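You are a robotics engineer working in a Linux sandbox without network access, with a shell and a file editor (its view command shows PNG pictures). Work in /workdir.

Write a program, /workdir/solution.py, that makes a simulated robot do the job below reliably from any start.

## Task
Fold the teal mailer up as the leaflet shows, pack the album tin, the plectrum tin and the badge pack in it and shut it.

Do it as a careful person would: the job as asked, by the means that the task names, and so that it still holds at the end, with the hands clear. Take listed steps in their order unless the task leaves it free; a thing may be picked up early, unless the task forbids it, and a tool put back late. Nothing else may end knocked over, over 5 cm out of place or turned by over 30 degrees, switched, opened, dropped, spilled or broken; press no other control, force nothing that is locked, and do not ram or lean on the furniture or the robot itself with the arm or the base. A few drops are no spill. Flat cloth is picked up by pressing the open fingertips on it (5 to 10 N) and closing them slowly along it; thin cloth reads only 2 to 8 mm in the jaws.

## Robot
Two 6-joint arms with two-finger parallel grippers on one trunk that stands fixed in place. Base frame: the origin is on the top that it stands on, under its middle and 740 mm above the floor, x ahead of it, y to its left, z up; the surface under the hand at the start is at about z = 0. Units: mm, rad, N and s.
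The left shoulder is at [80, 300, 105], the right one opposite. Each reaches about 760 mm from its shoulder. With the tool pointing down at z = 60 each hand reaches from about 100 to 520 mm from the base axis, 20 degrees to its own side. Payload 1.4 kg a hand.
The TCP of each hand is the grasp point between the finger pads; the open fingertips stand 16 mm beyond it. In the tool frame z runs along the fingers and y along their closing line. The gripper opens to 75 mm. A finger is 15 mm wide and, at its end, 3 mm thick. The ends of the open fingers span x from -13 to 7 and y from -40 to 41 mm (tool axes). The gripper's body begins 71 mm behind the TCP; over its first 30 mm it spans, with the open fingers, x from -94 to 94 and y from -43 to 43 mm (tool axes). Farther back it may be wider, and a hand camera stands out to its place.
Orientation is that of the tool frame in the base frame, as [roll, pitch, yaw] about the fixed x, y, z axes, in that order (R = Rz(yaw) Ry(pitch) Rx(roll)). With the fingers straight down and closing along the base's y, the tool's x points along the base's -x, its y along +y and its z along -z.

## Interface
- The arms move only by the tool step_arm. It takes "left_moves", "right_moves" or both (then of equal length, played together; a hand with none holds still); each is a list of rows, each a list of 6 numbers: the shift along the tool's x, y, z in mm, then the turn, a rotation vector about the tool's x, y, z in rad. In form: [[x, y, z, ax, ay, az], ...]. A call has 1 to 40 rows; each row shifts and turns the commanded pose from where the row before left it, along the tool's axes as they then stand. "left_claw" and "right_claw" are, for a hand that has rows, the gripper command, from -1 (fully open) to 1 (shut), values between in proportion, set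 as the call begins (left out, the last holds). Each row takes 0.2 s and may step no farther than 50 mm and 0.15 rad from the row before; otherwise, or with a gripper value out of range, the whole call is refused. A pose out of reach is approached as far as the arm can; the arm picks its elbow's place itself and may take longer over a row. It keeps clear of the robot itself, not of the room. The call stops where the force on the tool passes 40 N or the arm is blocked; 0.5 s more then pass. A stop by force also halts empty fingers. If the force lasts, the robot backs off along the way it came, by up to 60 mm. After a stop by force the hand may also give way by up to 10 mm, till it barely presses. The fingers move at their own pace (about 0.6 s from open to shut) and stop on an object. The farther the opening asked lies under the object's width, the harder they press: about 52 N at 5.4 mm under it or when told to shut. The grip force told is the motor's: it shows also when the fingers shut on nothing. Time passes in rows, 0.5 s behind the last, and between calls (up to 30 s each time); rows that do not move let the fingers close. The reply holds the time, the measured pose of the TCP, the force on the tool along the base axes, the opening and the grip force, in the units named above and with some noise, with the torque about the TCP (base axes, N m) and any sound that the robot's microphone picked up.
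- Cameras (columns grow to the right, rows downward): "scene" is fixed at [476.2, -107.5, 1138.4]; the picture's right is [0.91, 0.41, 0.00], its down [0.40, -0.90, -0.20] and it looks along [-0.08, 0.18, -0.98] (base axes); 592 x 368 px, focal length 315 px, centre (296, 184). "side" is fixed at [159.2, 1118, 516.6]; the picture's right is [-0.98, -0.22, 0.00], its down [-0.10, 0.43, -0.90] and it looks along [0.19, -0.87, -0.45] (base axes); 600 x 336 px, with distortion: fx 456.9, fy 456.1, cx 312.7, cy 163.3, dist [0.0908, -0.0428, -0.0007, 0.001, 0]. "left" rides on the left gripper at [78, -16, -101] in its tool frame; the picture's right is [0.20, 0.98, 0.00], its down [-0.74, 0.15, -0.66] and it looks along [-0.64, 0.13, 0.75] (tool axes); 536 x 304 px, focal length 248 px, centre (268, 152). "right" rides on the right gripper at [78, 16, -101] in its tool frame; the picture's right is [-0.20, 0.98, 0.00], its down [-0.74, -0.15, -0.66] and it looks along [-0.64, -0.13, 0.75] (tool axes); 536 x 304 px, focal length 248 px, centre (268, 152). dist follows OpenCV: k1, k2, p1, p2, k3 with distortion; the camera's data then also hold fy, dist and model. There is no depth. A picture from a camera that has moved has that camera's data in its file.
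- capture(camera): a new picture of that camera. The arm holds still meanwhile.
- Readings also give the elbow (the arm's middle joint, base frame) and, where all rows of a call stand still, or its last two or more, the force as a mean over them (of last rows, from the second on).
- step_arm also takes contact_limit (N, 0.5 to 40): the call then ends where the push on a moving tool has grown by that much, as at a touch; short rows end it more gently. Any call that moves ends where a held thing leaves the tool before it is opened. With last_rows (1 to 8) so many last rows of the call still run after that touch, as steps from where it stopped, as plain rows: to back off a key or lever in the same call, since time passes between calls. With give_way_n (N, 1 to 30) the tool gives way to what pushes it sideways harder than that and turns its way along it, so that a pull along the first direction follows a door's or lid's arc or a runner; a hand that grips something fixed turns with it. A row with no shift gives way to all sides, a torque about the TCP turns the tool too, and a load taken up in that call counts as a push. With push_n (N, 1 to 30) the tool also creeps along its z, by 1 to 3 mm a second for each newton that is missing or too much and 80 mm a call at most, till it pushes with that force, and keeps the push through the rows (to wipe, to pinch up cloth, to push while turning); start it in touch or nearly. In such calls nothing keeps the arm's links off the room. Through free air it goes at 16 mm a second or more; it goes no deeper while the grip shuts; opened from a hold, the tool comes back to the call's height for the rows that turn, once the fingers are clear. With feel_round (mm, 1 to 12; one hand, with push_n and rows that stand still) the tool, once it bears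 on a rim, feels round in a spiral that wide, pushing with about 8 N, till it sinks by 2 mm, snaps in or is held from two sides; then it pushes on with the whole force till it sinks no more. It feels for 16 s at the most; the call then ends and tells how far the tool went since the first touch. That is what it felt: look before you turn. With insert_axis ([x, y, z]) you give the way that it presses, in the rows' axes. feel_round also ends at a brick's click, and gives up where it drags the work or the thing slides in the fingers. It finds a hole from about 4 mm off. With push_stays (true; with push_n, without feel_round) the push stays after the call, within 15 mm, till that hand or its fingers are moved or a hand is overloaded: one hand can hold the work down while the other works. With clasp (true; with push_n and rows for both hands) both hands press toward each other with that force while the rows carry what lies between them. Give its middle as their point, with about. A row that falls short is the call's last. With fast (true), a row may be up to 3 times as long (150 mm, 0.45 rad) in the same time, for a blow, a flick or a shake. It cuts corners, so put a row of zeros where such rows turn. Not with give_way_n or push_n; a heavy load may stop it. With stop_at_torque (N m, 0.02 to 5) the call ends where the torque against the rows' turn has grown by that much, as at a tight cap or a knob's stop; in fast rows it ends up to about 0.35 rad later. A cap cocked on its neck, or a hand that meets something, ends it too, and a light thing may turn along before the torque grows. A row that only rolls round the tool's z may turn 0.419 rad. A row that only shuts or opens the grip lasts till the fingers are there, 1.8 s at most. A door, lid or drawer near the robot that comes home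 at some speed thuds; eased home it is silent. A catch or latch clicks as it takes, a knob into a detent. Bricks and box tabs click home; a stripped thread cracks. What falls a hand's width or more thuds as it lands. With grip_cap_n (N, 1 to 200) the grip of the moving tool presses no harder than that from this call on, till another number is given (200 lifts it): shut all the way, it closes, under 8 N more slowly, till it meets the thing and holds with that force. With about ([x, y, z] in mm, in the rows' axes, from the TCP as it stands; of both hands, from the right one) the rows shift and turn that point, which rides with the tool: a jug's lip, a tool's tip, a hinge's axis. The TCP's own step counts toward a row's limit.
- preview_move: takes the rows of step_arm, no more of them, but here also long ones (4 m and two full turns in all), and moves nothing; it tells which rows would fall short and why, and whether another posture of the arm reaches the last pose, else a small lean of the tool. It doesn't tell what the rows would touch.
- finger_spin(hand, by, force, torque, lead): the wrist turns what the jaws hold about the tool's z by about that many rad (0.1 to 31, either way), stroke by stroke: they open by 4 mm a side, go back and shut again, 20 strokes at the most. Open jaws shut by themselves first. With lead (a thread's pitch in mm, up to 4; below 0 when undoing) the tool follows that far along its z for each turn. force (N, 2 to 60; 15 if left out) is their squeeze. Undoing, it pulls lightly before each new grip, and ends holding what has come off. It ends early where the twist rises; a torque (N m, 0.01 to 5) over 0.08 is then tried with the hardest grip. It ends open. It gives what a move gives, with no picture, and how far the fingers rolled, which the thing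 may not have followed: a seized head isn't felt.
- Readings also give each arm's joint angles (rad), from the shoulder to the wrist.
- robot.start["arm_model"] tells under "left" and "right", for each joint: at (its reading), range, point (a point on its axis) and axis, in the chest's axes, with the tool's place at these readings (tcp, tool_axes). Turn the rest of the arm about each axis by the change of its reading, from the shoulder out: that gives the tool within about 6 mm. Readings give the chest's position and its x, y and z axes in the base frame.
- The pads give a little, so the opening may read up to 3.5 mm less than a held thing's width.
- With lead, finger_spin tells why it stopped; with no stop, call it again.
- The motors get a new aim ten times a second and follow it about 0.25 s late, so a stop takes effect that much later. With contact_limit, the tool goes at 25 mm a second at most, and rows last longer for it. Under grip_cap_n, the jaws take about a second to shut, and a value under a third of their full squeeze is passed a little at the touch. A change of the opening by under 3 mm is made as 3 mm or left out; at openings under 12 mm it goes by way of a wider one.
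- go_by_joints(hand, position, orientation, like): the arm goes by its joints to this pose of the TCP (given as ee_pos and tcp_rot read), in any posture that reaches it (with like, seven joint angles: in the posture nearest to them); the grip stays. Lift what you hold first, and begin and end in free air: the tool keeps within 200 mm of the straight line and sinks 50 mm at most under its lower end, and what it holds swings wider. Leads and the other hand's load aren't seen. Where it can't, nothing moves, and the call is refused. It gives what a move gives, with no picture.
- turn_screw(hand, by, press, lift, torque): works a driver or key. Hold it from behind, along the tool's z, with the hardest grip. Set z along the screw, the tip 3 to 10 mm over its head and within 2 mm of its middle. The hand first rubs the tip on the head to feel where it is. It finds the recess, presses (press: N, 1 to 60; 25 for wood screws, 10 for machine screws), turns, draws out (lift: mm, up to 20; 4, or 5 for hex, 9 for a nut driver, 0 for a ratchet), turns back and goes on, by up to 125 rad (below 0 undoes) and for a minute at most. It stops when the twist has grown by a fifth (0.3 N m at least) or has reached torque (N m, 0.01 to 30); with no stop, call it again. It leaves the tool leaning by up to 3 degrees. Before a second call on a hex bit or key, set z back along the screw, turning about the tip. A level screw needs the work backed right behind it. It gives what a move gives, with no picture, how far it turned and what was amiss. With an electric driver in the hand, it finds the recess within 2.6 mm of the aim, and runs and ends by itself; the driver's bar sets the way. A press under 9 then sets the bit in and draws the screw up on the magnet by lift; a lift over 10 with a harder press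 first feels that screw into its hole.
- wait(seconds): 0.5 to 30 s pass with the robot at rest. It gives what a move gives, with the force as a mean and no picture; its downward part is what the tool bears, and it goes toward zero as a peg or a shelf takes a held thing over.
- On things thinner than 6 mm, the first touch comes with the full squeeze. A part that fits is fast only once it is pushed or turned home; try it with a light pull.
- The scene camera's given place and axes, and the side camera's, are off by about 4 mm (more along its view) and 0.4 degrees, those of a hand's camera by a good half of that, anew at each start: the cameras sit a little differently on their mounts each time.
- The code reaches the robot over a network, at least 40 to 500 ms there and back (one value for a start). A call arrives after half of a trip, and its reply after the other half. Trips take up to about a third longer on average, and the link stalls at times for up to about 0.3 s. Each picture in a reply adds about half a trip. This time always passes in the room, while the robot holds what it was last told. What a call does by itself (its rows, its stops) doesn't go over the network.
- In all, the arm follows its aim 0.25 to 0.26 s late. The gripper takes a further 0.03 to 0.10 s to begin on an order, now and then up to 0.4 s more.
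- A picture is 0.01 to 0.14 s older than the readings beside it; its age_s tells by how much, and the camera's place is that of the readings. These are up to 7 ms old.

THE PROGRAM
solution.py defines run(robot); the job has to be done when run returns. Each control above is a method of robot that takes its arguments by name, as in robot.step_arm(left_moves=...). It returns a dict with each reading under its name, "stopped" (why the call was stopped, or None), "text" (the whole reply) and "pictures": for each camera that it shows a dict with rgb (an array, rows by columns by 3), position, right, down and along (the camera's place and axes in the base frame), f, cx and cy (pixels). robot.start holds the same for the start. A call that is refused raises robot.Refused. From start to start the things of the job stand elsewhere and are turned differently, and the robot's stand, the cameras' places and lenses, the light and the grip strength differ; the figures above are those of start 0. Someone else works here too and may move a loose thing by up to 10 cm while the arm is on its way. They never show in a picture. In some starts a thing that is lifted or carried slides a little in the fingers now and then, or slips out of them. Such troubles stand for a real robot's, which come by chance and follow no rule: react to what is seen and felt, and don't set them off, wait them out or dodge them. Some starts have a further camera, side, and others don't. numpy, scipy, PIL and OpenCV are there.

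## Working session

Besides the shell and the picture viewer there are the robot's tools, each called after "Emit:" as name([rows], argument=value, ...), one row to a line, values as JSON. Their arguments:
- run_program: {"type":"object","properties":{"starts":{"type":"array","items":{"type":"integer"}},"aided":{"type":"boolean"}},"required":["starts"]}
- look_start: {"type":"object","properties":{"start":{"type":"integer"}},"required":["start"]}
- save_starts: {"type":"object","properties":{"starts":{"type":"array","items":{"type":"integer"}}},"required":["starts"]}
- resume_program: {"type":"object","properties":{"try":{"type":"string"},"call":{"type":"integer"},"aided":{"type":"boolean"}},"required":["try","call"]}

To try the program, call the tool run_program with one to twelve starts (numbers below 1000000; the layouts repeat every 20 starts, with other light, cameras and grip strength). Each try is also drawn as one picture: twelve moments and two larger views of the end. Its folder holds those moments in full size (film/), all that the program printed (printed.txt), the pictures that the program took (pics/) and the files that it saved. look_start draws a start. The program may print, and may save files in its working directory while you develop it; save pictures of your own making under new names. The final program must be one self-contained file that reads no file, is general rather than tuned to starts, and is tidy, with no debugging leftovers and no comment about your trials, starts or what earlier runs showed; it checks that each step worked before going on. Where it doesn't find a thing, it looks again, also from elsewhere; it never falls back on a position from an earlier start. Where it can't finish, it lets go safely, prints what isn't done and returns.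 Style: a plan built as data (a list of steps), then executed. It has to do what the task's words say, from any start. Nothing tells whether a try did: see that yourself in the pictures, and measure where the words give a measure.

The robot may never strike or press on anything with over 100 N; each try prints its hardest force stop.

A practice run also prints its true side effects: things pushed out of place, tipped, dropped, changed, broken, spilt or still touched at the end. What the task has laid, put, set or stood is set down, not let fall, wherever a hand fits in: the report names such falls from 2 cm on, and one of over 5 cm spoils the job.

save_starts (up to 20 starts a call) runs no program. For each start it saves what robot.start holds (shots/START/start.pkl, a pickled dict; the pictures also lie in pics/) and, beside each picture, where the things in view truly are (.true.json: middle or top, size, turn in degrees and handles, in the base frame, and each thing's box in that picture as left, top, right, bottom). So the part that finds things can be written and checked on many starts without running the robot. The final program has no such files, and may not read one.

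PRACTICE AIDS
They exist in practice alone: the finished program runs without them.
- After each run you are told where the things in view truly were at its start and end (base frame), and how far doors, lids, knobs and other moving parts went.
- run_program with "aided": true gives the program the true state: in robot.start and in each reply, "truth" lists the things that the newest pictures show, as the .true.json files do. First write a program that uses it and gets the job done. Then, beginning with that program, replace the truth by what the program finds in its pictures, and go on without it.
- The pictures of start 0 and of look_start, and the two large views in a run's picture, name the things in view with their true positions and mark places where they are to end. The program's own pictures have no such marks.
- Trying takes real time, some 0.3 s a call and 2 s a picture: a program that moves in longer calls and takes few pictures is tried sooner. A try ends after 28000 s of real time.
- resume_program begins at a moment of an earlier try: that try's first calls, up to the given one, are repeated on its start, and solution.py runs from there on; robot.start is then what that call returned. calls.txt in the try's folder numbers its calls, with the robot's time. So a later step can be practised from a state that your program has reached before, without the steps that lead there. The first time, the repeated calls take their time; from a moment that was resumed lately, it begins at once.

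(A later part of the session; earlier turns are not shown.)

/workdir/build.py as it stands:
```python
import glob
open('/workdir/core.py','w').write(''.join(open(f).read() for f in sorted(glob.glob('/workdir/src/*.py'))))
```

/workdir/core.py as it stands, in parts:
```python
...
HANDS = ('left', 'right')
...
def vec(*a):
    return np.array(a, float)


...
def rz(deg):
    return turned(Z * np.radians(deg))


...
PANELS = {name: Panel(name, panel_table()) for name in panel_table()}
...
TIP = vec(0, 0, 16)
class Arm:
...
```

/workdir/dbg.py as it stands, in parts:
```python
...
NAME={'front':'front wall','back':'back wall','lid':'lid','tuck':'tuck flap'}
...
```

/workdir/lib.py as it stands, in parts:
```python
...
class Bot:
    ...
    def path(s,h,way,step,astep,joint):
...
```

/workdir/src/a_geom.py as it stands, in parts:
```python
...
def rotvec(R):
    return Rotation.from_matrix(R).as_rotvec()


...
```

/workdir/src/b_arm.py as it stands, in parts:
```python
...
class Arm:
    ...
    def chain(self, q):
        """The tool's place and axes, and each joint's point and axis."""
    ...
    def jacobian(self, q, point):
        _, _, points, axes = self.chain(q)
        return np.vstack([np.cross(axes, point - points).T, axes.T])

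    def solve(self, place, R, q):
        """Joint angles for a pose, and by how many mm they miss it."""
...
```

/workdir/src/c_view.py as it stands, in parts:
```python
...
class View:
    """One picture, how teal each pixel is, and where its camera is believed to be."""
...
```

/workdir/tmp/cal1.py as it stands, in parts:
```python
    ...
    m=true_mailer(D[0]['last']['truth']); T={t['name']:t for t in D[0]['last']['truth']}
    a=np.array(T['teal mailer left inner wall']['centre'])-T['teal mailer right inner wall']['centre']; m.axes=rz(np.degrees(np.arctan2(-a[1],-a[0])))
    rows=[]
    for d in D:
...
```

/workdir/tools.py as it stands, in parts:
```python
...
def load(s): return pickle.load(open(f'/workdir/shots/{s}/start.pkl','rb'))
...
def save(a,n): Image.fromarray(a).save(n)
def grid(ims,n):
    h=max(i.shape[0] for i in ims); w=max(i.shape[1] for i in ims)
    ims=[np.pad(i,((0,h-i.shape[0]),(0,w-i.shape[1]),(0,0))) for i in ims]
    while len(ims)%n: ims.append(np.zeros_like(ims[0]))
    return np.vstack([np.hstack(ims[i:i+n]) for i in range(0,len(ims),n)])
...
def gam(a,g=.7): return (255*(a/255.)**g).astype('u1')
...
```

```bash
cd /workdir; cat lib.py; cat geo.py; cat solution.py; cat tmp/dry.py; cat tools.py
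```

```text
import numpy as np, time, pickle, glob, os
from kin import *
np.set_printoptions(precision=1,suppress=True,linewidth=170)
def rpy(a): return Rot.from_euler('xyz',a).as_matrix()
H=('left','right')
def rz(d): return rv([0,0,np.radians(d)])
SHORT={'back wall':'B','front wall':'F','lid':'Lid','tuck flap':'T'}
for s_,n_ in (('left','l'),('right','r')):
    for a_,b_ in (('back ear','BE'),('front ear','FE'),('outer wall','O'),('wall top','W'),('inner wall','I'),('lid wing','Wg')): SHORT[s_+' '+a_]=n_+b_
def things(r): return {t['name']:t for t in r.get('truth',[])}
def angs(r,only=None):
    T=things(r); m=T.get('teal mailer')
    return ' '.join(f"{v}={T['teal mailer '+k]['now']:.0f}" for k,v in SHORT.items() if 'teal mailer '+k in T and (v in only.split() if only else abs(T['teal mailer '+k]['now'])>1))+(f" | {m['centre'][0]:.0f},{m['centre'][1]:.0f},{m['centre'][2]:.0f} {m['yaw']:.0f} t{m['tilt']}" if m else '')
def mframe(r):
    m=things(r)['teal mailer']; return np.array(m['centre'])*[1,1,0],rz(m['yaw'])
def tipat(p,R,off=(0,0,16)): return np.array(p,float)-R@np.array(off,float),R
def tilt(az,deg):
    a=np.radians(az); t=np.radians(deg); return np.array([np.cos(a)*np.sin(t),np.sin(a)*np.sin(t),-np.cos(t)])
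def ori(cam,fwd=0,side=0):
    """camera (tool +x) toward azimuth cam; fingers point fwd deg away from the camera side, and side deg toward tool +y"""
    a=np.radians(cam); x=np.array([np.cos(a),np.sin(a),0]); z=np.array([0,0,-1.])
    R=np.column_stack([x,np.cross(z,x),z])
    return R@rv([-np.radians(side),0,0])@rv([0,-np.radians(fwd),0])
def aim(cam,px,py):
    """fingers point px deg toward +X and py deg toward +Y; camera toward azimuth cam"""
    z=unit([np.tan(np.radians(px)),np.tan(np.radians(py)),-1]); a=np.radians(cam)
    y=np.cross([0,0,-1],[np.cos(a),np.sin(a),0]); return frame(z,y)
CAM={'left':(np.array([78,-16,-101.]),np.array([[.2,.98,0],[-.74,.15,-.66],[-.64,.13,.75]]).T),
     'right':(np.array([78,16,-101.]),np.array([[-.2,.98,0],[-.74,-.15,-.66],[-.64,-.13,.75]]).T)}
def orth(M):
    U,_,V=np.linalg.svd(M); return U@V
def campose(h,eye,along,down=(0,0,1)):
    a=unit(along); d=np.array(down,float); d=unit(d-a*(a@d)); C=np.column_stack([np.cross(d,a),d,a])
    R=C@orth(CAM[h][1]).T
    return np.array(eye)-R@CAM[h][0],R
class Bot:
    def __init__(s,robot,src=None):
        s.r=robot; s.last=robot.start; s.st={}
        am=robot.start.get('arm_model') or pickle.load(open('/workdir/shots/0/start.pkl','rb'))['arm_model']
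        s.kin={h:Kin(am[h]) for h in H}
        s.cmd={h:s.meas(h) for h in H}; s.log=[]
        if s.last['t']>0:
            f=glob.glob(f'/workdir/runs/{src}_*/state.pkl')[0]
            s.log=[x for x in pickle.load(open(f,'rb')) if x[0]<=s.last['t']+.01]
            s.cmd,s.st=dict(s.log[-1][1]),dict(s.log[-1][2])
        s.qc={h:s.kin[h].ik(*s.cmd[h],s.q(h))[0] for h in H}
    def save(s):
        s.log.append((s.last['t'],dict(s.cmd),dict(s.st))); pickle.dump(s.log,open('state.pkl','wb'))
    def meas(s,h): return np.array(s.last[h+'_ee_pos']),rpy(s.last[h+'_tcp_rot'])
    def q(s,h): return np.array(s.last[h+'_joint angles'])[[0,1,3,4,5,6]]
    def solve(s,h,p,R):
        K=s.kin[h]; best=None
        for q0 in [s.qc[h]]+[np.r_[s.qc[h][:5],a] for a in (0,-1.5,1.5)]+[K.at]:
            q,e=K.ik(np.array(p,float),R,q0)
            if best is None or e<best[1]: best=(q,e)
            if e<.5: break
        if best[1]>1: print('IK',h,'%.0f'%best[1],np.array(p),K.margin(best[0]))
        if best[1]>25: raise RuntimeError('unreachable')
        return best[0]
    def path(s,h,way,step,astep,joint):
        p,R=s.cmd[h]; out=[]; K=s.kin[h]
        for (p1,R1) in way:
            p1=np.array(p1,float); q1=s.solve(h,p1,R1)
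            if joint:
                q0=s.qc[h]; n=1
                while True:
                    P=[K.fk(q0+(q1-q0)*i/n) for i in range(n+1)]
                    if all(np.linalg.norm(a[0]-b[0])<=step and np.linalg.norm(logR(a[1].T@b[1]))<=astep for a,b in zip(P,P[1:])): break
                    n+=1+n//6
                out+=P[1:]
            else:
                w=logR(R.T@R1); n=max(1,int(np.ceil(max(np.linalg.norm(p1-p)/step,np.linalg.norm(w)/astep))))
                out+=[(p+(p1-p)*i/n,R@rv(w*i/n)) for i in range(1,n+1)]
            p,R=out[-1]; s.qc[h]=q1
        return out
    def move(s,left=None,right=None,step=30,astep=.13,hold=0,joint=False,free=False,**kw):
        P={h:s.path(h,w,step,astep,joint) for h,w in zip(H,(left,right)) if w is not None}
        n=max(map(len,P.values()))+hold
        s.note(); s.check(P,kw,joint or free)
        for h in P: P[h]+=[P[h][-1]]*(n-len(P[h]))
        for i in range(0,n,40):
            rows={}
            for h in P:
                r=rows[h+'_moves']=[]
                for p1,R1 in P[h][i:i+40]:
                    p,R=s.cmd[h]; r.append([float(x) for x in (*(R.T@(p1-p)),*logR(R.T@R1))]); s.cmd[h]=(p1,R1)
            s.last=s.r.step_arm(**rows,**kw)
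            with open('data.pkl','ab') as f_: pickle.dump([(h,s.cmd[h],s.meas(h),s.q(h),s.last[h+'_wrist_force'],s.last[h+'_wrist_torque']) for h in P],f_)
            ex=[l for l in s.last['text'].split('\n') if not l.startswith(('t:','left_','right_','chest','left joints','right joints'))]
            if 'click' in s.last['text'] or 'sound' in s.last['text']: print('SOUND',s.last['t'])
            if ex: print('NOTE',s.last['t'],ex)
            if s.last['stopped'] and 'held thing' in s.last['stopped']:
                want={h:P[h][-1] for h in P}
                for h in P: s.cmd[h]=s.meas(h)
                return s.move(**{h:[want[h]] for h in P},step=step,hold=hold,**kw)
            if s.last['stopped'] or 'short' in s.last['text']:
                for h in P: s.cmd[h]=s.meas(h); s.qc[h]=s.q(h)
                s.save(); raise RuntimeError('stopped %s'%s.last['stopped'])
        s.save(); return s.last
    def note(s):
        T=things(s.last); a=s.st['ang']=dict(s.st.get('ang',{}))
        for n,v in SHORT.items():
            if 'teal mailer '+n in T: a[v]=T['teal mailer '+n]['now']
        if 'teal mailer' in T: s.st['box']=mframe(s.last)
    def check(s,P,kw,free):
        if not free or 'box' not in s.st: return
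        import model; c,M=s.st['box']
        for h in P:
            w=37.5*(1-kw[h+'_claw']) if h+'_claw' in kw else s.last[h+'_gripper_width']; HP=model.hand(h,w,8); worst=(99,)
            for i,(p,R) in enumerate(P[h]):
                d=model.clear((p+HP@R.T-c)@M,s.st['ang']); k=min(d,key=d.get); worst=min(worst,(round(d[k]),k,i,len(P[h])))
            if worst[0]<12: print('  CLOSE',h,worst,'t',s.last['t'])
    def go(s,left=None,right=None,**kw): return s.move(left,right,joint=True,step=45,astep=.145,**kw)
    def see(s,cam='scene'):
        r=s.r.capture(camera=cam); s.last={**s.last,**r}; s.note(); return r
    def show(s,h,tag=''):
        p,R=s.meas(h); pc,Rc=s.cmd[h]
        print(tag,h,'t',s.last['t'],'p',p,'err',p-pc,'aerr',np.degrees(logR(R@Rc.T)),'F',np.array(s.last[h+'_wrist_force']),'w',s.last[h+'_gripper_width'])
KJ=np.array([80,80,80,10,10,10.])
def loaded(b,h,pose,F,off=(0,0,16)):
    """commanded pose that puts the tool at pose while its tip pushes with F"""
    p,R=pose; K=b.kin[h]; q=b.solve(h,p,R); J=K.jac(q); Jt=(J[:3]+np.cross(J[3:].T,R@np.array(off,float)).T)/1000
    return K.fk(q+Jt.T@np.array(F,float)/KJ)
import numpy as np
from kin import *
def mirx(P): return [(-x,y) for x,y in P][::-1]
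def miry(P): return [(x,-y) for x,y in P][::-1]
def rect(x0,x1,y0,y1): return [(x0,y0),(x1,y0),(x1,y1),(x0,y1)]
EAR=[(95,62.5),(148,62.5),(148,114),(125,127),(95,129)]
WING=[(87,134),(100,135),(118,143),(135,159),(150,179),(150,216),(87,239)]
POLY={'base':rect(-98.3,98.3,-59,59),'B':rect(-95,95,59,131.8),'F':rect(-95,95,-131.5,-59),'Lid':rect(-87,87,131.8,246.6),
 'T':[(-81,246.6),(81,246.6),(81,298),(77,309),(66,313),(-66,313),(-77,309),(-81,298)],
 'rBE':EAR,'lBE':mirx(EAR),'rFE':miry(EAR),'lFE':mirx(miry(EAR)),'rWg':WING,'lWg':mirx(WING),
 'rO':rect(98.3,171.3,-59,59),'rW':rect(171.3,178,-57,57),'rI':[(178,-56),(249,-53),(249,53),(178,56)]}
for k in 'OWI': POLY['l'+k]=mirx(POLY['r'+k])
import cv2
def blank_mask():
    m=np.zeros((700,700),np.uint8)
    for P in POLY.values(): cv2.fillPoly(m,[np.round(np.array(P)+350).astype(np.int32)],1)
    return m
DEPTH=cv2.distanceTransform(blank_mask(),cv2.DIST_L2,5)
import sys
sys.path.insert(0,'/workdir')
from ops import *
import model
def run(robot):
    b=Bot(robot); D=[]; rng=np.random.default_rng(int(abs(robot.start['pictures']['scene']['position'][0])))
    home={'left':tipat((265,443,150),ori(215,10)),'right':tipat((265,-443,150),ori(145,10))}
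    b.go(**{h:[home[h]] for h in H})
    def shot(c):
        r=robot.capture(camera=c); D.append(dict(cam=c,pic=r['pictures'][c],last={k:v for k,v in {**b.last,**r}.items() if k!='pictures'},cmd=dict(b.cmd),am=robot.start['arm_model']))
    shot('scene'); m=things(b.see())['teal mailer']; hub=np.array(m['centre'])+rz(m['yaw'])@HUB; b.st.pop('box')
    for h in H:
        n=0; K=b.kin[h]
        while n<14:
            tgt=hub+[*rng.uniform(-90,90,2),0]; az=rng.uniform(-180,180); R=ori(az,rng.uniform(-25,25),rng.uniform(-30,30))
            along=R@CAM[h][1][:,2]; eye=tgt-along*rng.uniform(230,400); p=eye-R@CAM[h][0]
            P=p+model.hand(h,75,15)@R.T
            if P[:,2].min()<45 or along[2]>-.45 or P[:,0].min()<90 or P[:,0].max()>(450 if P[:,1].max()>130 else 560): continue
            if (P[:,1]*(1 if h=='left' else -1)).min()<-170: continue
            q,e=K.ik(p,R,b.qc[h])
            if e>.5 or K.margin(q).min()<.15 or q[3]<-1.3 or np.linalg.norm(K.fk(q,True)[2][4][:2]-J1[h])<190: continue
            zs=[K.fk(b.qc[h]+(q-b.qc[h])*f) for f in np.linspace(0,1,8)]
            Q=np.vstack([pp+model.hand(h,75,25)@RR.T for pp,RR in zs])
            if Q[:,2].min()<35 or ((Q[:,0]>465)&(Q[:,1]>160)).any() or np.linalg.norm(Q[:,:2],axis=1).min()<90: continue
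            try: b.go(**{h:[(p,R)]},hold=1)
            except RuntimeError as e: print(e); continue
            shot(h); n+=1
        b.go(**{h:[home[h]]})
    pickle.dump(D,open('cal.pkl','wb'))
import sys,os; sys.path.insert(0,'/workdir'); os.chdir('/tmp')
from ops import *
import lib
INV={v:k for k,v in SHORT.items()}
class Fake:
    def __init__(s,ang,c=(310,0),yaw=-90):
        s.start=pickle.load(open('/workdir/shots/0/start.pkl','rb')); s.ang=ang; s.c=c; s.yaw=yaw
        s.pose={h:(np.array(s.start[h+'_ee_pos']),rpy(s.start[h+'_tcp_rot'])) for h in H}; s.start={**s.start,**s.rep()}; s.start['t']=0
    def rep(s):
        r={k:v for k,v in s.start.items() if k!='pictures'}
        for h in H: r[h+'_ee_pos']=s.pose[h][0]; r[h+'_tcp_rot']=Rot.from_matrix(s.pose[h][1]).as_euler('xyz')
        r['truth']=[dict(name='teal mailer',centre=[*s.c,2],yaw=s.yaw,tilt=0)]+[dict(name='teal mailer '+INV[k],now=v) for k,v in s.ang.items()]
        r.update(text='t: 1',stopped=None,t=1); return r
    def capture(s,camera): return s.rep()
    def step_arm(s,**k):
        for h in H:
            for r in k.get(h+'_moves',[]): p,R=s.pose[h]; s.pose[h]=(p+R@r[:3],R@rv(r[3:]))
            if h+'_claw' in k: s.start[h+'_gripper_width']=37.5*(1-k[h+'_claw'])
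        return s.rep()
BOX=dict(F=88,B=88,**{s+k:v for s in 'lr' for k,v in dict(FE=90,BE=90,O=90,W=80,I=100).items()})
def dry(ang=BOX,**k):
    b=Bot(Fake(dict(ang),**k)); old=b.solve
    def solve(h,p,R):
        try: q=old(h,p,R)
        except RuntimeError: return b.qc[h]
        m=b.kin[h].margin(q)
        if m.min()<.1: print('  margin',h,'j',m.argmin()+1,round(m.min(),2),np.array(p))
        return q
    b.solve=solve; Loc.rep=lambda *a:None
    return b
import pickle, json, numpy as np, cv2
from PIL import Image
def load(s): return pickle.load(open(f'/workdir/shots/{s}/start.pkl','rb'))
def truth(s,c='scene'): return json.load(open(f'/workdir/shots/{s}/pics/000_{c}.true.json'))['things']
def up(a,k): return cv2.resize(a,None,fx=k,fy=k,interpolation=cv2.INTER_CUBIC)
def save(a,n): Image.fromarray(a).save(n)
def grid(ims,n):
    h=max(i.shape[0] for i in ims); w=max(i.shape[1] for i in ims)
    ims=[np.pad(i,((0,h-i.shape[0]),(0,w-i.shape[1]),(0,0))) for i in ims]
    while len(ims)%n: ims.append(np.zeros_like(ims[0]))
    return np.vstack([np.hstack(ims[i:i+n]) for i in range(0,len(ims),n)])
import glob
def lastrun(): return sorted(glob.glob('/workdir/runs/*'))[-1]
def pics(run=None,cam=''):
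    run=run or lastrun()
    return [x for x in sorted(glob.glob(run+'/pics/*'+cam+'.png')) if '/000_' not in x]
def rd(f): return np.array(Image.open(f).convert('RGB'))
def gam(a,g=.7): return (255*(a/255.)**g).astype('u1')
def proj(p,P):
    d=P-p['position']; x=d@p['right']; y=d@p['down']; z=d@p['along']
    return p['cx']-.5+p['f']*x/z, p['cy']-.5+p['f']*y/z
```

```bash
cd /workdir; python - <<'E'
import re
s=open('tmp/cal1.py').read()
s=s.replace("""    a=np.array(T['teal mailer left inner wall']['centre'])-T['teal mailer right inner wall']['centre']; m.axes=rz(np.degrees(np.arctan2(-a[1],-a[0])))
""","""    for d in D: T.update({t['name']:t for t in d['last'].get('truth',[])})
    num=den=0
    for k,nm in NAME.items():
        if 'teal mailer '+nm in T:
            c=(PANELS[k].corners.max(0)+PANELS[k].corners.min(0))/2; w=np.array(T['teal mailer '+nm]['centre'])-m.place; u=m.axes@c
            num+=u[0]*w[1]-u[1]*w[0]; den+=u[:2]@u[:2]
    m.axes=rz(m.yaw+np.degrees(num/den)); print(s,'dyaw',np.degrees(num/den))
""")
open('tmp/cal1.py','w').write(s)
E
python build.py; python tmp/cal1.py | tail -8; python -c "
import pickle
D=pickle.load(open('/workdir/runs/048_start2/cal.pkl','rb'))
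for t in D[0]['last']['truth'][:6]: print(t)
print(D[0]['am']['left'])
print({k:v for k,v in D[3]['pic'].items() if k!='rgb'})
print(D[3]['last']['text'])
"
```

```text
right 139 145 rms 0.74 mean -0.14 [-1.1 -2.  -4.3] [ 1.5 -0.1  0.4] 0.06s
right 110 117 rms 0.61 mean 0.02 [-5.9  4.4 -4.4] [0.5 1.  0.2] 0.06s
right 139 160 rms 0.52 mean -0.24 [-5.2  3.2 -3.1] [ 0.7 -0.   0.5] 0.06s
right 101 118 rms 0.53 mean 0.11 [-2.5  1.6 -8.3] [ 0.9  1.6 -0.1] 0.05s
right 167 176 rms 0.58 mean -0.14 [-4.   4.2 -1.8] [1.3 0.3 0.9] 0.07s
2 dyaw 0.28136150747396005
5 dyaw 0.4803819574014547
9 dyaw 0.5248418259746769
{'name': 'teal mailer', 'centre': [416.0, 39.0, 2.0], 'size': [196.0, 118.0, 3.0], 'yaw': -93.0, 'tilt': 0, 'foot_top_z': [0.0, 3.0]}
{'name': 'album tin', 'centre': [189.0, -181.0, 8.0], 'size': [95.0, 56.0, 16.0], 'yaw': 125.0, 'tilt': 0, 'foot_top_z': [0.0, 16.0]}
{'name': 'teal mailer inside', 'top': [420.0, 39.0, 3.0], 'size': [152.0, 91.0], 'yaw': -93.0}
{'name': 'plectrum tin', 'centre': [548.0, -227.0, 8.0], 'size': [75.0, 48.0, 16.0], 'yaw': -93.0, 'tilt': 0, 'foot_top_z': [0.0, 16.0]}
{'name': 'badge pack', 'centre': [302.0, -261.0, 8.0], 'size': [70.0, 45.0, 16.0], 'yaw': 136.0, 'tilt': 0, 'foot_top_z': [0.0, 16.0]}
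{'name': 'teal mailer left inner wall', 'centre': [426.0, 253.0, 2.0], 'handles': [[428.0, 281.0, 2.0]], 'moves': 'turns', 'axis': [1.0, -0.05, 0.0], 'pivot': [425.0, 217.0, 2.0], 'now': 0.0, 'shut_open': [90.0, 0.0]}
{'at': [0.00908, 0.43843, 0.0, 1.3275, 1.38335, 1.5619, 0.01152], 'range': [[-2.58309, 3.01942], [-1.53589, 2.05949], [0.0, 0.0], [0.03491, 3.05433], [-1.53589, 1.53589], [0.03491, 3.10669], [-2.05949, 2.05949]], 'point': [[60.0, 300.0, -40.9], [80.0, 299.8, 0.0], [80.0, 299.8, 0.0], [192.1, 298.8, 239.1], [444.1, 296.5, 250.4], [483.0, 296.2, 176.1], [443.2, 296.2, 141.1]], 'axis': [[0.0, 0.0, -1.0], [0.009, 1.0, 0.0], [0.0, 0.0, 0.0], [0.009, 1.0, 0.0], [0.009, 1.0, 0.0], [0.9999, -0.009, -0.0078], [0.0079, 0.0088, 0.9999]], 'slides': [False, False, False, False, False, False, False], 'tcp': [398.2, 295.0, 10.5], 'tool_axes': [[-1.0, -0.0025, 0.0079], [-0.0026, 1.0, -0.0088], [-0.0079, -0.0088, -0.9999]]}
{'position': array([213.6, -39.9, 194.2]), 'right': array([-0.4203,  0.7865, -0.4526]), 'down': array([0.4153, 0.6102, 0.6747]), 'along': array([ 0.8068,  0.0956, -0.5831]), 'f': 248.3, 'cx': 268.0, 'cy': 152.0, 'age_s': 0.046}
taken
```

View /workdir/tmp/a.png

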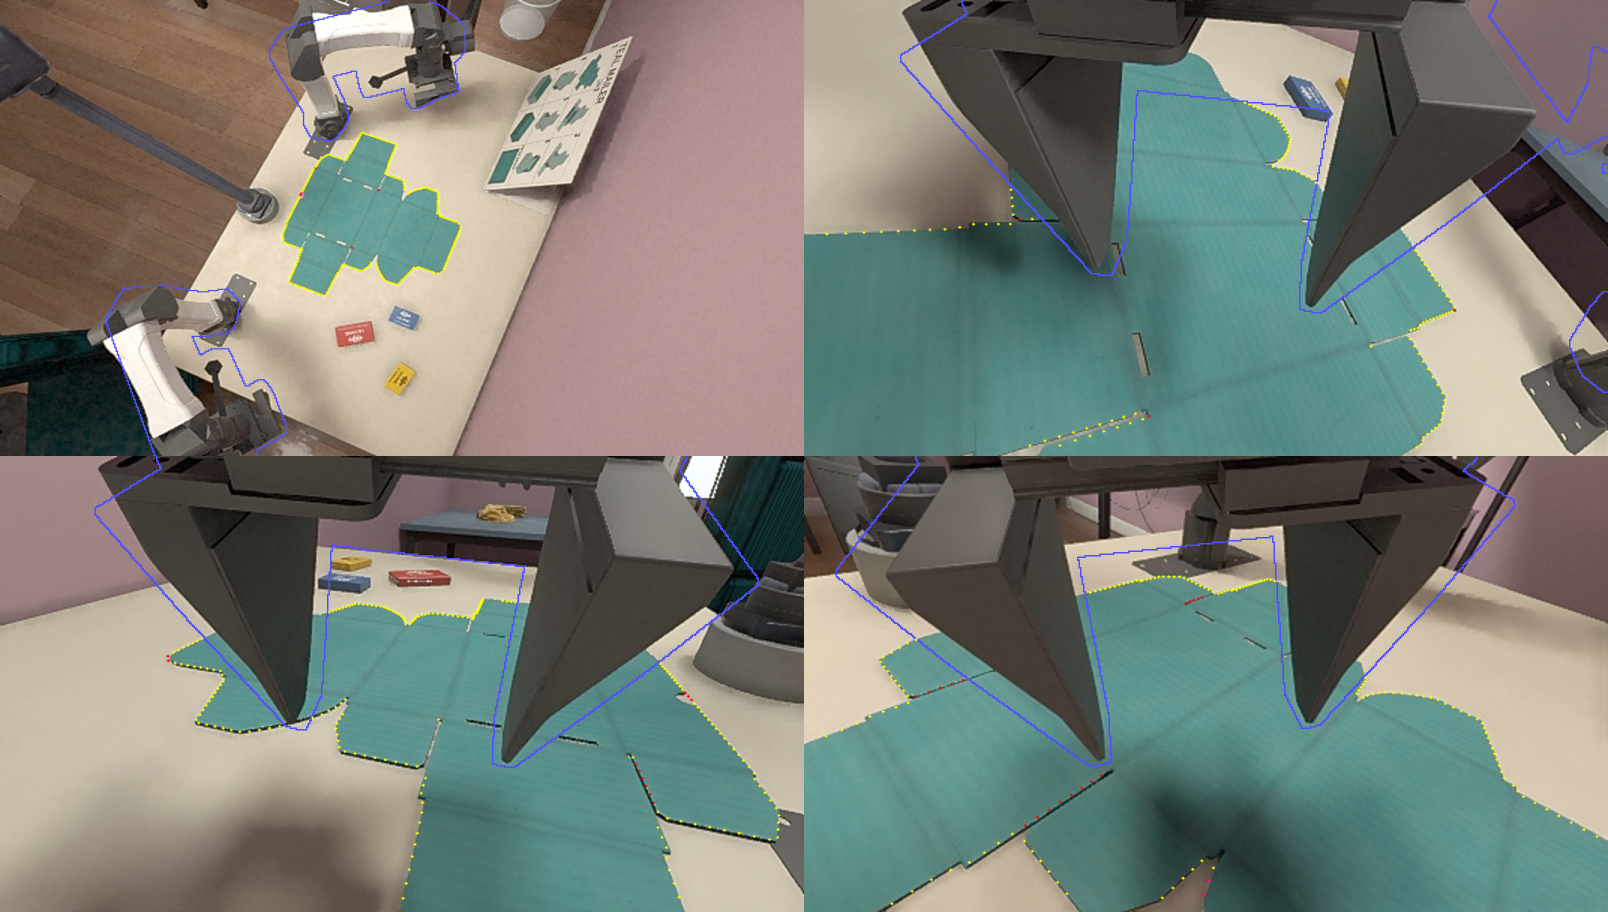

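```bash
cd /workdir; cat > tmp/cal2.py <<'E'
import sys; sys.path.insert(0,'/workdir')
from dbg import *
out=pickle.load(open('/workdir/tmp/cal_fit.pkl','rb'))
for s,(rows,am) in out.items():
    print('start',s)
    for r in rows:
        dp=r['fit'][0]-r['told'][0]; dr=np.degrees(rotvec(r['fit'][1]@r['told'][1].T))
        if r['cam']=='scene' or r['n']<.75*r['N']: print(r['cam'],r['n'],r['N'],dp,dr)
R=np.load('/workdir/tmp/res.npy'); names=list(PANELS)
for i,n in enumerate(names):
    P=PANELS[n]; r=R[R[:,0]==i]
    if not len(r): continue
    s=''
    for k,(o,l) in enumerate(zip(P.outward,P.limits)):
        on=np.abs(r[:,1:3]@o[:2]-l)<.3
        if on.sum()>10: s+=' | %s %.1f(%d)'%(P.corners[k][:2],np.median(r[on,3]),on.sum())
    print(n,s)
E
python tmp/cal2.py
```

```text
start 0
scene 286 291 [-2.9  4.6 -1.5] [-0.2  0.2 -0. ]
start 2
scene 287 292 [-3.2 -4.3  3. ] [-0.4 -0.1  0. ]
start 5
scene 288 293 [-7.1 -6.6  4.2] [ 0.4 -0.6  0.1]
start 9
scene 290 295 [11.5  8.2  3.3] [-0.2  0.2 -0.1]
floor 
front  | [ -95.  -131.5] -0.1(1424) | [  95.  -131.5] -0.1(26) | [-95. -59.] -0.1(28)
back  | [95. 59.] -0.2(43) | [-95.  131.8] -0.1(31)
lid  | [ 87.  131.8] -0.3(72) | [ 87.  246.6] -0.7(83) | [-87.  246.6] 0.0(60)
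tuck  | [ 81.  246.6] 0.3(415) | [ 81. 298.] -1.3(45) | [ 77. 309.] -1.0(46) | [ 66. 313.] -0.1(1063) | [-66. 313.] -0.8(32) | [-77. 309.] -0.9(30) | [-81. 298.] 0.3(358)
left front ear  | [-95.  -62.5] 0.1(74) | [-148.   -62.5] 0.2(299) | [-148. -114.] -0.1(132) | [-125. -127.] 0.4(194)
left back ear  | [-95. 129.] -0.1(260) | [-125.  127.] -0.3(277) | [-148.  114.] 0.4(569) | [-148.    62.5] 0.4(39)
left wing  | [-87. 239.] 0.1(562) | [-150.  216.] -0.2(319) | [-150.  179.] -1.5(205) | [-135.  159.] -1.6(166) | [-118.  143.] -1.3(162) | [-100.  135.] -0.8(66)
left outer  | [-98.3  59. ] 0.5(321) | [-171.3   59. ] -0.0(25) | [-171.3  -59. ] 0.9(197)
left top  | [-171.3   57. ] -1.1(55) | [-178.   57.] 0.0(13) | [-178.  -57.] -0.8(39)
left inner  | [-178.   56.] -0.2(529) | [-249.   53.] -0.2(508) | [-249.  -53.] -0.0(334)
right front ear  | [  95. -129.] 0.4(189) | [ 125. -127.] -0.1(156) | [ 148. -114.] 0.3(335) | [148.  -62.5] 0.1(21)
right back ear  | [95.  62.5] 0.5(23) | [148.   62.5] 0.4(514) | [148. 114.] -0.2(268) | [125. 127.] -0.1(247)
right wing  | [ 87. 134.] -0.9(55) | [100. 135.] -1.3(179) | [118. 143.] -1.6(190) | [135. 159.] -1.4(235) | [150. 179.] -0.0(331) | [150. 216.] 0.1(588)
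right outer  | [ 98.3 -59. ] 0.9(208) | [171.3 -59. ] -0.0(24) | [171.3  59. ] 0.5(255)
right top  | [171.3 -57. ] -0.9(40) | [178. -57.] 0.1(16) | [178.  57.] -1.0(59)
right inner  | [178. -56.] -0.1(350) | [249. -53.] -0.1(553) | [249.  53.] -0.2(514)
```

```bash
cd /workdir; cat > tmp/cal3.py <<'E'
import sys; sys.path.insert(0,'/workdir')
from dbg import *
from scipy.optimize import least_squares
np.set_printoptions(precision=2,suppress=True,linewidth=190)
out=pickle.load(open('/workdir/tmp/cal_fit.pkl','rb'))
data=[]
for s,(rows,am) in out.items():
    for h in HANDS:
        A=Arm(am[h],vec(0,0,105)); R=[]; prev=None
        for r in rows:
            if r['cam']!=h: continue
            q=r['q'][h]; p,Rt,pts,ax=A.chain(q)
            J=A.jacobian(q,r['told'][0]); e=np.r_[r['fit'][0]-r['told'][0],rotvec(r['fit'][1]@r['told'][1].T)]
            M=np.block([[Rt,np.zeros((3,3))],[np.zeros((3,3)),Rt]])
            masses=[((pts[1]+pts[2])/2,1.2,1),((pts[2]+pts[3])/2,1.0,2),(pts[3],.4,2),(pts[4],.4,3),(p+Rt@[-30,0,-110],1.,5)]
            tau=np.array([sum(np.cross(c-pts[j],-Z*9.81*m)@ax[j]/1000 for c,m,k in masses if k>=j) for j in range(6)])
            qc=A.solve(*r['cmd'][h],q)[0]
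            sg=np.sign(q-prev) if prev is not None else np.zeros(6); prev=q
            fk=np.r_[p-r['L'][h+'_ee_pos'],np.degrees(rotvec(Rt@Rotation.from_euler('xyz',r['L'][h+'_tcp_rot']).as_matrix().T))]
            W=np.linalg.cholesky(np.linalg.inv(np.linalg.inv(r['H'])*.5*4+np.diag([.3**2]*3+[.001**2]*3))).T
            R.append(dict(J=J,e=e,M=M,tau=tau,sg=sg,q=q,qc=qc,W=W,fk=fk,Rt=Rt,p=p,cam=r['told'][0],A=A))
        data.append((s,h,R))
print('fk err',np.abs([r['fk'] for _,_,R in data for r in R]).max(0))
def fit(feats,verbose=True):
    tot=[]; 
    for s,h,R in data:
        Fs=[np.hstack([f(r) for f,_ in feats]) for r in R]; pr=np.concatenate([p for _,p in feats])
        A=np.vstack([r['W']@F for r,F in zip(R,Fs)]+[np.diag(1/pr)]); b=np.concatenate([r['W']@r['e'] for r in R]+[np.zeros(len(pr))])
        x=np.linalg.lstsq(A,b,rcond=None)[0]; res=np.array([r['e']-F@x for r,F in zip(R,Fs)])
        tip=np.array([e[:3]+np.cross(e[3:],r['p']+r['Rt']@TIP-r['cam']) for e,r in zip(res,R)])
        chi=np.sqrt(((A@x-b)**2).mean())
        if verbose: print(s,h[0],'chi %.2f'%chi,'tip',tip.std(0),'deg',np.degrees(res[:,3:].std(0)),'|',x/np.where(pr<.5,np.pi/180,1))
        tot.append((chi,np.sqrt((tip**2).sum(1).mean())))
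    print('mean',np.mean(tot,0))
d=np.pi/180
OFF=(lambda r:r['J'],np.full(6,2*d)); MOUNT=(lambda r:r['M'],np.r_[[2.5]*3,[.3*d]*3])
GRAV=(lambda r:(r['J']*r['tau'])[:,1:],np.full(5,1*d)); BACK=(lambda r:r['J']*r['sg'],np.full(6,.5*d)); GS=(lambda r:(r['J']*np.tanh(r['tau']/.05))[:,1:],np.full(5,.5*d))
print('offsets+mount'); fit([OFF,MOUNT])
print('+grav'); fit([OFF,MOUNT,GRAV])
print('+back'); fit([OFF,MOUNT,GRAV,BACK],False)
print('+gs'); fit([OFF,MOUNT,GRAV,GS],False)
print('cmd err'); 
for s,h,R in data: print(s,h,np.degrees(np.mean([r['q']-r['qc'] for r in R],0)),np.degrees(np.std([r['q']-r['qc'] for r in R],0)))
pickle.dump(data,open('/workdir/tmp/cal3.pkl','wb'))
E
python tmp/cal3.py
```

```text
fk err [0.57 0.75 0.84 0.12 0.18 0.15]
offsets+mount
0 l chi 2.99 tip [2.27 1.74 1.73] deg [0.32 0.54 0.29] | [-1.9   1.38 -1.27  2.9  -0.92  0.48 -6.65  1.69  7.4  -0.02 -0.11 -0.09]
0 r chi 3.02 tip [1.31 1.62 1.98] deg [0.36 0.32 0.3 ] | [ 0.27  0.18  0.85 -1.42 -1.12  0.12 -0.87  1.71 -2.74  0.27 -0.47 -0.05]
2 l chi 1.72 tip [1.06 1.7  1.48] deg [0.21 0.25 0.3 ] | [ 0.3  -0.01  0.45 -0.09  1.52  0.74 -2.24  0.08  2.43  0.12 -0.06 -0.01]
2 r chi 1.39 tip [1.23 1.26 1.65] deg [0.17 0.26 0.18] | [ 0.57 -0.69  0.84 -0.69  1.53  2.59 -0.86 -1.2  -2.6  -0.15 -0.05  0.1 ]
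5 l chi 1.83 tip [0.76 1.4  1.19] deg [0.23 0.34 0.22] | [ 0.49 -1.36  2.12 -2.57 -0.9  -0.85 -0.8   0.05 -2.91 -0.18  0.18  0.05]
5 r chi 2.30 tip [0.99 1.74 2.11] deg [0.32 0.24 0.17] | [ 0.31 -0.78  1.9  -1.67  0.27  2.02 -1.05 -0.39 -3.92  0.63 -0.5   0.06]
9 l chi 2.23 tip [1.61 1.78 1.65] deg [0.34 0.35 0.21] | [ 0.02  0.59 -0.44  1.26  0.93 -0.06 -3.34  0.77  3.77 -0.25 -0.25 -0.04]
9 r chi 1.90 tip [1.42 1.26 0.89] deg [0.17 0.22 0.17] | [ 1.86 -0.08 -0.3  -1.56  3.59 -0.41 -0.86  2.39 -0.04  0.04 -0.01 -0.1 ]
mean [2.17 2.74]
+grav
0 l chi 2.61 tip [2.19 1.73 0.95] deg [0.37 0.4  0.28] | [-1.91  2.   -2.52  2.87 -0.92  0.47 -6.55  1.74  7.65 -0.06 -0.16 -0.08 -0.13  0.21  0.12 -0.35  1.97]
0 r chi 2.46 tip [1.27 1.57 1.13] deg [0.44 0.24 0.28] | [ 0.15 -1.85  2.79 -1.22 -1.22 -0.07 -1.51  0.63  2.25 -0.01 -0.12 -0.01  0.16 -0.37  1.39  1.64  0.23]
2 l chi 1.57 tip [0.9  1.55 1.42] deg [0.24 0.25 0.26] | [ 0.35 -0.18  0.98 -0.15  1.6   0.79 -2.4   0.05  3.    0.17 -0.02 -0.01  0.01 -0.09  0.41 -0.09  1.9 ]
2 r chi 1.19 tip [1.26 1.21 1.36] deg [0.19 0.21 0.16] | [ 0.58 -1.48 -1.66 -0.38  1.52  2.58 -1.3  -1.49 -1.09 -0.15  0.11  0.1   0.06  0.41 -0.34  0.73  0.4 ]
5 l chi 1.51 tip [0.6  1.37 0.73] deg [0.26 0.29 0.19] | [ 0.55 -2.31  3.61 -2.28 -0.82 -0.83 -0.77  0.2  -0.73 -0.17  0.26  0.04  0.1  -0.31  0.61  0.91  1.96]
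5 r chi 2.07 tip [0.92 1.72 1.66] deg [0.34 0.25 0.15] | [ 0.33 -1.83  1.91 -1.63  0.31  1.99 -1.32 -0.67 -2.37  0.54 -0.38  0.07  0.09 -0.    0.32  0.46  1.07]
9 l chi 2.15 tip [1.61 1.79 1.64] deg [0.33 0.34 0.21] | [ 0.05  0.54 -2.78  1.39  0.97 -0.05 -3.26  0.82  3.99 -0.23 -0.24 -0.04  0.    0.39 -0.38  0.18  1.27]
9 r chi 1.68 tip [1.32 1.22 0.96] deg [0.21 0.16 0.15] | [ 1.89 -0.94 -0.29 -1.56  3.61 -0.34 -1.14  2.2   1.23  0.    0.15 -0.09  0.07 -0.    0.31  0.75  1.65]
mean [1.91 2.46]
+back
mean [1.52 2.22]
+gs
mean [1.81 2.42]
cmd err
0 left [-0.05  0.11  0.22 -0.21 -0.07  0.04] [0.29 0.57 0.57 0.7  0.45 0.47]
0 right [-0.06  0.08 -0.13  0.07 -0.11 -0.11] [0.31 0.68 0.49 0.59 0.42 0.37]
2 left [-0.1  -0.11  0.19  0.03 -0.05  0.06] [0.29 0.75 0.67 0.52 0.42 0.57]
2 right [-0.12  0.01  0.04 -0.23 -0.02 -0.09] [0.31 0.79 0.67 0.4  0.56 0.4 ]
5 left [ 0.07  0.19  0.02  0.05  0.15 -0.  ] [0.25 0.83 0.68 0.49 0.55 0.43]
5 right [-0.12  0.11  0.23 -0.1   0.11 -0.04] [0.21 0.75 0.63 0.57 0.56 0.42]
9 left [-0.09 -0.08  0.11 -0.04 -0.1  -0.02] [0.23 0.65 0.57 0.5  0.51 0.42]
9 right [ 0.   -0.15  0.3   0.01  0.04 -0.05] [0.18 0.76 0.7  0.63 0.61 0.37]
```

```bash
cd /workdir; cat > tmp/cal4.py <<'E'
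import sys; sys.path.insert(0,'/workdir')
from dbg import *
np.set_printoptions(precision=2,suppress=True,linewidth=190)
data=pickle.load(open('/workdir/tmp/cal3.pkl','rb')); d=np.pi/180
def fit(name,own,shared,verbose=False):
    po=np.concatenate([p for _,p in own]); ps=np.concatenate([p for _,p in shared]) if shared else np.zeros(0); no=len(po); N=no*len(data)+len(ps)
    A=[];b=[];FF=[]
    for i,(s,h,R) in enumerate(data):
        for r in R:
            F=np.zeros((6,N)); F[:,i*no:(i+1)*no]=np.hstack([f(r) for f,_ in own])
            if shared: F[:,no*len(data):]=np.hstack([f(r) for f,_ in shared])
            A.append(r['W']@F); b.append(r['W']@r['e']); FF.append((F,r))
    pr=np.r_[np.tile(po,len(data)),ps]; A0=np.vstack(A); b0=np.concatenate(b); A=np.vstack([A0,np.diag(1/pr)]); b=np.r_[b0,np.zeros(N)]
    x=np.linalg.lstsq(A,b,rcond=None)[0]; res=np.array([r['e']-F@x for F,r in FF])
    tip=np.array([e[:3]+np.cross(e[3:],r['p']+r['Rt']@TIP-r['cam']) for e,(F,r) in zip(res,FF)])
    Hm=np.linalg.inv(A.T@A); dof=np.trace(A0@Hm@A0.T)
    print('%-22s chi %.2f'%(name,np.sqrt(((A0@x-b0)**2).sum()/(len(b0)-dof))),'tip',tip.std(0),'deg',np.degrees(res[:,3:].std(0)),'|',(x/np.where(pr<.5,d,1))[no*len(data):])
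    if verbose: print((x/np.where(pr<.5,d,1))[:no*len(data)].reshape(len(data),-1))
    return res,FF
OFF=(lambda r:r['J'],np.full(6,2*d)); MOUNT=(lambda r:r['M'],np.r_[[4]*3,[.3*d]*3])
GRAV=(lambda r:(r['J']*r['tau'])[:,1:],np.full(5,1*d)); BACK=(lambda r:r['J']*r['sg'],np.full(6,.5*d)); GS=(lambda r:(r['J']*np.tanh(r['tau']/.05))[:,1:],np.full(5,.5*d))
LAG=(lambda r:r['J']*np.degrees(r['q']-r['qc']),np.full(6,.5*d)); LAGS=(lambda r:r['J']*np.sign(r['q']-r['qc']),np.full(6,.5*d))
SCALE=(lambda r:r['J']*(r['q']-r['A'].zero),np.full(6,1*d)); SIN=(lambda r:np.c_[r['J']*np.sin(r['q']),r['J']*np.cos(r['q'])],np.full(12,.7*d))
BASE=(lambda r:np.block([[np.eye(3),np.cross(np.eye(3),r['cam']-r['A'].base).T],[np.zeros((3,3)),np.eye(3)]]),np.r_[[2]*3,[.3*d]*3])
BT=(lambda r:np.eye(6)[:,:3],np.r_[[.6]*3])
if __name__=='__main__':
    B=[OFF,MOUNT,BT]
    fit('base',B,[])
    for n,f in dict(GRAV=GRAV,BACK=BACK,GS=GS,LAG=LAG,LAGS=LAGS,SCALE=SCALE,SIN=SIN,BASE=BASE).items(): fit('shared '+n,B,[f]); fit('own '+n,B+[f],[])
    fit('G+B',B,[GRAV,BACK]); fit('G+B+GS',B,[GRAV,BACK,GS]); fit('G+B+scale',B+[SCALE],[GRAV,BACK]); fit('G+B+sin',B+[SIN],[GRAV,BACK]);fit('G+B+base',B+[BASE],[GRAV,BACK],True); fit('ownGB',B+[GRAV,BACK],[GRAV,BACK],True)
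E
python tmp/cal4.py
```

```text
base                   chi 2.17 tip [1.29 1.39 1.4 ] deg [0.25 0.32 0.24] | []
shared GRAV            chi 2.05 tip [1.24 1.34 1.3 ] deg [0.27 0.32 0.22] | [0.07 0.04 0.34 0.52 1.76]
own GRAV               chi 2.03 tip [1.24 1.35 1.22] deg [0.28 0.3  0.22] | []
shared BACK            chi 1.81 tip [1.19 1.14 1.26] deg [0.25 0.31 0.2 ] | [-0.18  0.04 -0.01 -0.07 -0.08 -0.06]
own BACK               chi 1.76 tip [1.15 1.11 1.21] deg [0.26 0.29 0.19] | []
shared GS              chi 2.13 tip [1.26 1.37 1.4 ] deg [0.25 0.3  0.22] | [-0.04  0.12  0.15  0.04  0.16]
own GS                 chi 2.14 tip [1.25 1.36 1.4 ] deg [0.25 0.3  0.22] | []
shared LAG             chi 1.93 tip [1.21 1.22 1.3 ] deg [0.25 0.31 0.21] | [ 0.49 -0.06  0.01  0.12  0.12  0.17]
own LAG                chi 1.88 tip [1.18 1.16 1.27] deg [0.26 0.3  0.2 ] | []
shared LAGS            chi 1.94 tip [1.21 1.21 1.28] deg [0.24 0.3  0.22] | [ 0.14 -0.04  0.01  0.06  0.06  0.05]
own LAGS               chi 1.90 tip [1.18 1.16 1.26] deg [0.26 0.29 0.21] | []
shared SCALE           chi 1.95 tip [1.2  1.25 1.25] deg [0.26 0.31 0.2 ] | [-0.68  0.11 -0.24 -0.51 -0.24 -0.07]
own SCALE              chi 1.90 tip [1.13 1.28 1.21] deg [0.26 0.27 0.2 ] | []
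shared SIN             chi 1.95 tip [1.19 1.28 1.25] deg [0.26 0.3  0.2 ] | [-0.43 -0.07  0.22 -0.48  0.35 -0.1   0.54 -1.2   0.23  0.34  0.25 -0.05]
own SIN                chi 1.86 tip [1.12 1.25 1.15] deg [0.27 0.27 0.19] | []
shared BASE            chi 1.90 tip [1.23 1.36 1.23] deg [0.25 0.31 0.21] | [ 1.2  -1.17 -3.1  -0.13 -1.    0.06]
own BASE               chi 1.66 tip [1.14 1.28 0.98] deg [0.24 0.3  0.22] | []
G+B                    chi 1.76 tip [1.16 1.13 1.24] deg [0.27 0.3  0.19] | [ 0.06  0.05  0.16  0.42  1.12 -0.17 -0.01 -0.01 -0.06 -0.07 -0.04]
G+B+GS                 chi 1.75 tip [1.15 1.12 1.23] deg [0.26 0.31 0.19] | [ 0.05  0.06  0.05  0.27 -0.62 -0.17 -0.01 -0.01 -0.07 -0.07 -0.04 -0.19  0.02  0.12  0.03  0.12]
G+B+scale              chi 1.67 tip [1.06 1.12 1.19] deg [0.27 0.26 0.19] | [-0.    0.08  0.11  0.81  0.25 -0.16 -0.01 -0.   -0.06 -0.08 -0.04]
G+B+sin                chi 1.64 tip [1.05 1.1  1.14] deg [0.27 0.26 0.18] | [ 0.02  0.05  0.11  0.71 -0.07 -0.16 -0.01 -0.   -0.05 -0.08 -0.03]
G+B+base               chi 1.13 tip [1.03 1.   0.86] deg [0.22 0.28 0.16] | [ 0.05  0.05  0.32  0.66  0.62 -0.16 -0.02 -0.   -0.04 -0.06 -0.05]
[[-0.62  0.14  0.69  2.4  -1.18  1.85 -4.69 -0.18  2.46 -0.08 -0.   -0.04  1.22 -0.06 -0.19 13.6  -0.63 -2.1  -0.18 -1.02  0.01]
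 [-0.67  0.36 -0.99 -0.54 -1.99 -0.65 -0.37  0.05  1.49  0.11 -0.36 -0.02 -0.4  -0.16 -0.07 -4.47 -1.76 -0.72 -0.38 -0.94 -0.02]
 [ 0.35 -0.5   0.2   0.05  1.25  0.92 -2.88  0.35  2.3   0.23  0.2  -0.02  0.2  -0.02 -0.12  2.25 -0.26 -1.37  0.27 -0.61 -0.01]
 [ 0.44 -0.41 -0.3  -0.42  1.38  2.51 -0.4  -1.49 -2.39 -0.26  0.08  0.08 -0.07 -0.04 -0.09 -0.79 -0.4  -0.97  0.01 -0.46  0.01]
 [-0.46 -0.68 -0.38 -1.35 -1.26 -1.71  0.01  0.87 -0.72 -0.21  0.11  0.03 -0.5  -0.11 -0.24 -5.53 -1.19 -2.64  0.36 -0.43  0.01]
 [-0.16  0.52 -0.19 -1.12 -0.42  1.8  -1.5  -1.67 -1.3   0.29 -0.3   0.06 -0.28 -0.23 -0.03 -3.16 -2.6  -0.36 -0.1  -1.32 -0.  ]
 [ 0.15 -0.11  0.84  0.53  0.41  0.23 -2.21  1.23  1.09 -0.12 -0.11 -0.03  0.64 -0.07 -0.03  7.16 -0.79 -0.32  0.26 -0.98 -0.  ]
 [ 1.   -0.36 -0.84 -1.57  3.42 -1.18 -1.59  0.22  0.41 -0.12  0.08 -0.03 -0.51  0.32 -0.01 -5.66  3.6  -0.08 -0.03 -0.19  0.02]]
ownGB                  chi 1.71 tip [1.13 1.11 1.13] deg [0.27 0.27 0.19] | [ 0.04 -0.04  0.13  0.14  1.2  -0.15 -0.04 -0.02 -0.07 -0.09 -0.03]
[[-1.37  1.16 -1.    2.85 -0.78  1.03 -6.1   0.84  6.68 -0.05 -0.25 -0.05  4.82  0.34 -0.36 -0.14  0.11 -0.12 -0.96  0.45  0.04 -0.11 -0.11 -0.12 -0.11 -0.08]
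 [-0.44 -1.52  2.72 -0.96 -1.24 -0.65 -1.39  0.42  1.21  0.08 -0.29 -0.01 -4.47  1.01 -0.65  0.14 -0.38  0.57  0.59 -1.12 -0.04 -0.13 -0.05 -0.06  0.01 -0.05]
 [ 0.42 -0.37  1.24 -0.27  1.67  0.81 -2.73  0.28  2.39  0.18  0.08 -0.03  0.05 -0.54 -0.11 -0.01 -0.07  0.29 -0.02  0.86 -0.03  0.01 -0.01  0.02  0.02 -0.04]
 [ 0.55 -1.16 -1.21 -0.29  1.57  2.56 -0.27 -1.38 -2.24 -0.16  0.04  0.08 -0.68  0.24 -0.35  0.03  0.3  -0.34  0.55 -0.61  0.01  0.01  0.05  0.02  0.03 -0.03]
 [ 0.11 -1.68  3.48 -2.35 -0.79 -1.2  -0.05  0.31 -1.99 -0.21  0.13  0.04 -2.41 -1.91 -0.45  0.03 -0.28  0.27  0.53  0.75  0.03  0.04 -0.03  0.04  0.03  0.03]
 [ 0.15 -0.85  2.08 -1.27  0.37  1.87 -1.02 -1.26 -2.67  0.52 -0.59  0.06 -2.83  0.3  -0.35  0.   -0.1  -0.14 -0.65  1.2  -0.01  0.11  0.09 -0.02 -0.07  0.1 ]
 [ 0.05  0.42 -1.42  0.75  0.91  0.06 -2.24  0.94  0.98 -0.31 -0.31 -0.03  2.04 -0.74  0.26 -0.03  0.33 -0.4  -0.24 -0.5  -0.13  0.1   0.09  0.04  0.01 -0.01]
 [ 1.56 -0.42 -0.6  -1.58  3.53 -0.72 -0.98  1.32 -0.19 -0.05 -0.02 -0.04 -2.81  1.32 -0.04  0.02  0.05 -0.01  0.35  0.16 -0.02 -0.06 -0.05  0.01 -0.02  0.06]]
```

```bash
cd /workdir; cat > tmp/fing.py <<'E'
import sys; sys.path.insert(0,'/workdir')
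from dbg import *
from tools import load
np.set_printoptions(precision=2,suppress=True,linewidth=190)
ims=[]
for s in range(20):
    S=load(s)
    for h in HANDS:
        v=View(h,S['pictures'][h]); R=Rotation.from_euler('xyz',S[h+'_tcp_rot']).as_matrix(); p=np.array(S[h+'_ee_pos'])
        if s<6: print(s,h,v.f,v.size,R.T@(v.place-p),(R.T@v.axes).ravel(),S[h+'_gripper_width'])
        if s<6: ims.append(gam(v.rgb)[::-1,::-1])
save(grid(ims,3),'tmp/a.png')
E
python tmp/fing.py
```

```text
0 left 248.3 [536 304] [  78.35  -15.29 -101.12] [ 0.2  -0.74 -0.64  0.98  0.15  0.14 -0.   -0.66  0.75] 75.0
0 right 248.3 [536 304] [  77.55   16.64 -100.07] [-0.2  -0.74 -0.64  0.98 -0.15 -0.13 -0.   -0.66  0.75] 75.0
1 left 248.3 [536 304] [  78.04  -17.05 -100.85] [ 0.2  -0.74 -0.64  0.98  0.15  0.13 -0.   -0.66  0.75] 74.9
1 right 248.3 [536 304] [  78.4    16.23 -100.06] [-0.2  -0.74 -0.64  0.98 -0.15 -0.13  0.   -0.66  0.75] 74.9
2 left 248.3 [536 304] [  78.44  -17.75 -101.05] [ 0.2  -0.74 -0.64  0.98  0.15  0.13 -0.   -0.66  0.75] 74.9
2 right 248.3 [536 304] [  78.54   16.02 -100.13] [-0.2  -0.74 -0.64  0.98 -0.15 -0.13 -0.   -0.66  0.76] 74.9
3 left 248.3 [536 304] [  77.26  -16.2  -101.13] [ 0.2  -0.74 -0.64  0.98  0.15  0.13  0.   -0.66  0.75] 75.0
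3 right 248.3 [536 304] [  78.14   15.73 -100.18] [-0.2  -0.74 -0.64  0.98 -0.15 -0.13 -0.   -0.66  0.75] 75.0
4 left 248.3 [536 304] [  78.57  -17.29 -100.96] [ 0.2  -0.74 -0.64  0.98  0.15  0.13  0.   -0.66  0.75] 75.0
4 right 248.3 [536 304] [ 78.32  16.72 -99.86] [-0.2  -0.74 -0.64  0.98 -0.15 -0.13  0.   -0.66  0.75] 75.0
5 left 248.3 [536 304] [  78.67  -15.1  -101.03] [ 0.2  -0.74 -0.64  0.98  0.15  0.13 -0.   -0.66  0.75] 74.9
5 right 248.3 [536 304] [ 77.55  16.64 -99.99] [-0.2  -0.74 -0.64  0.98 -0.15 -0.13  0.   -0.66  0.75] 74.9
```

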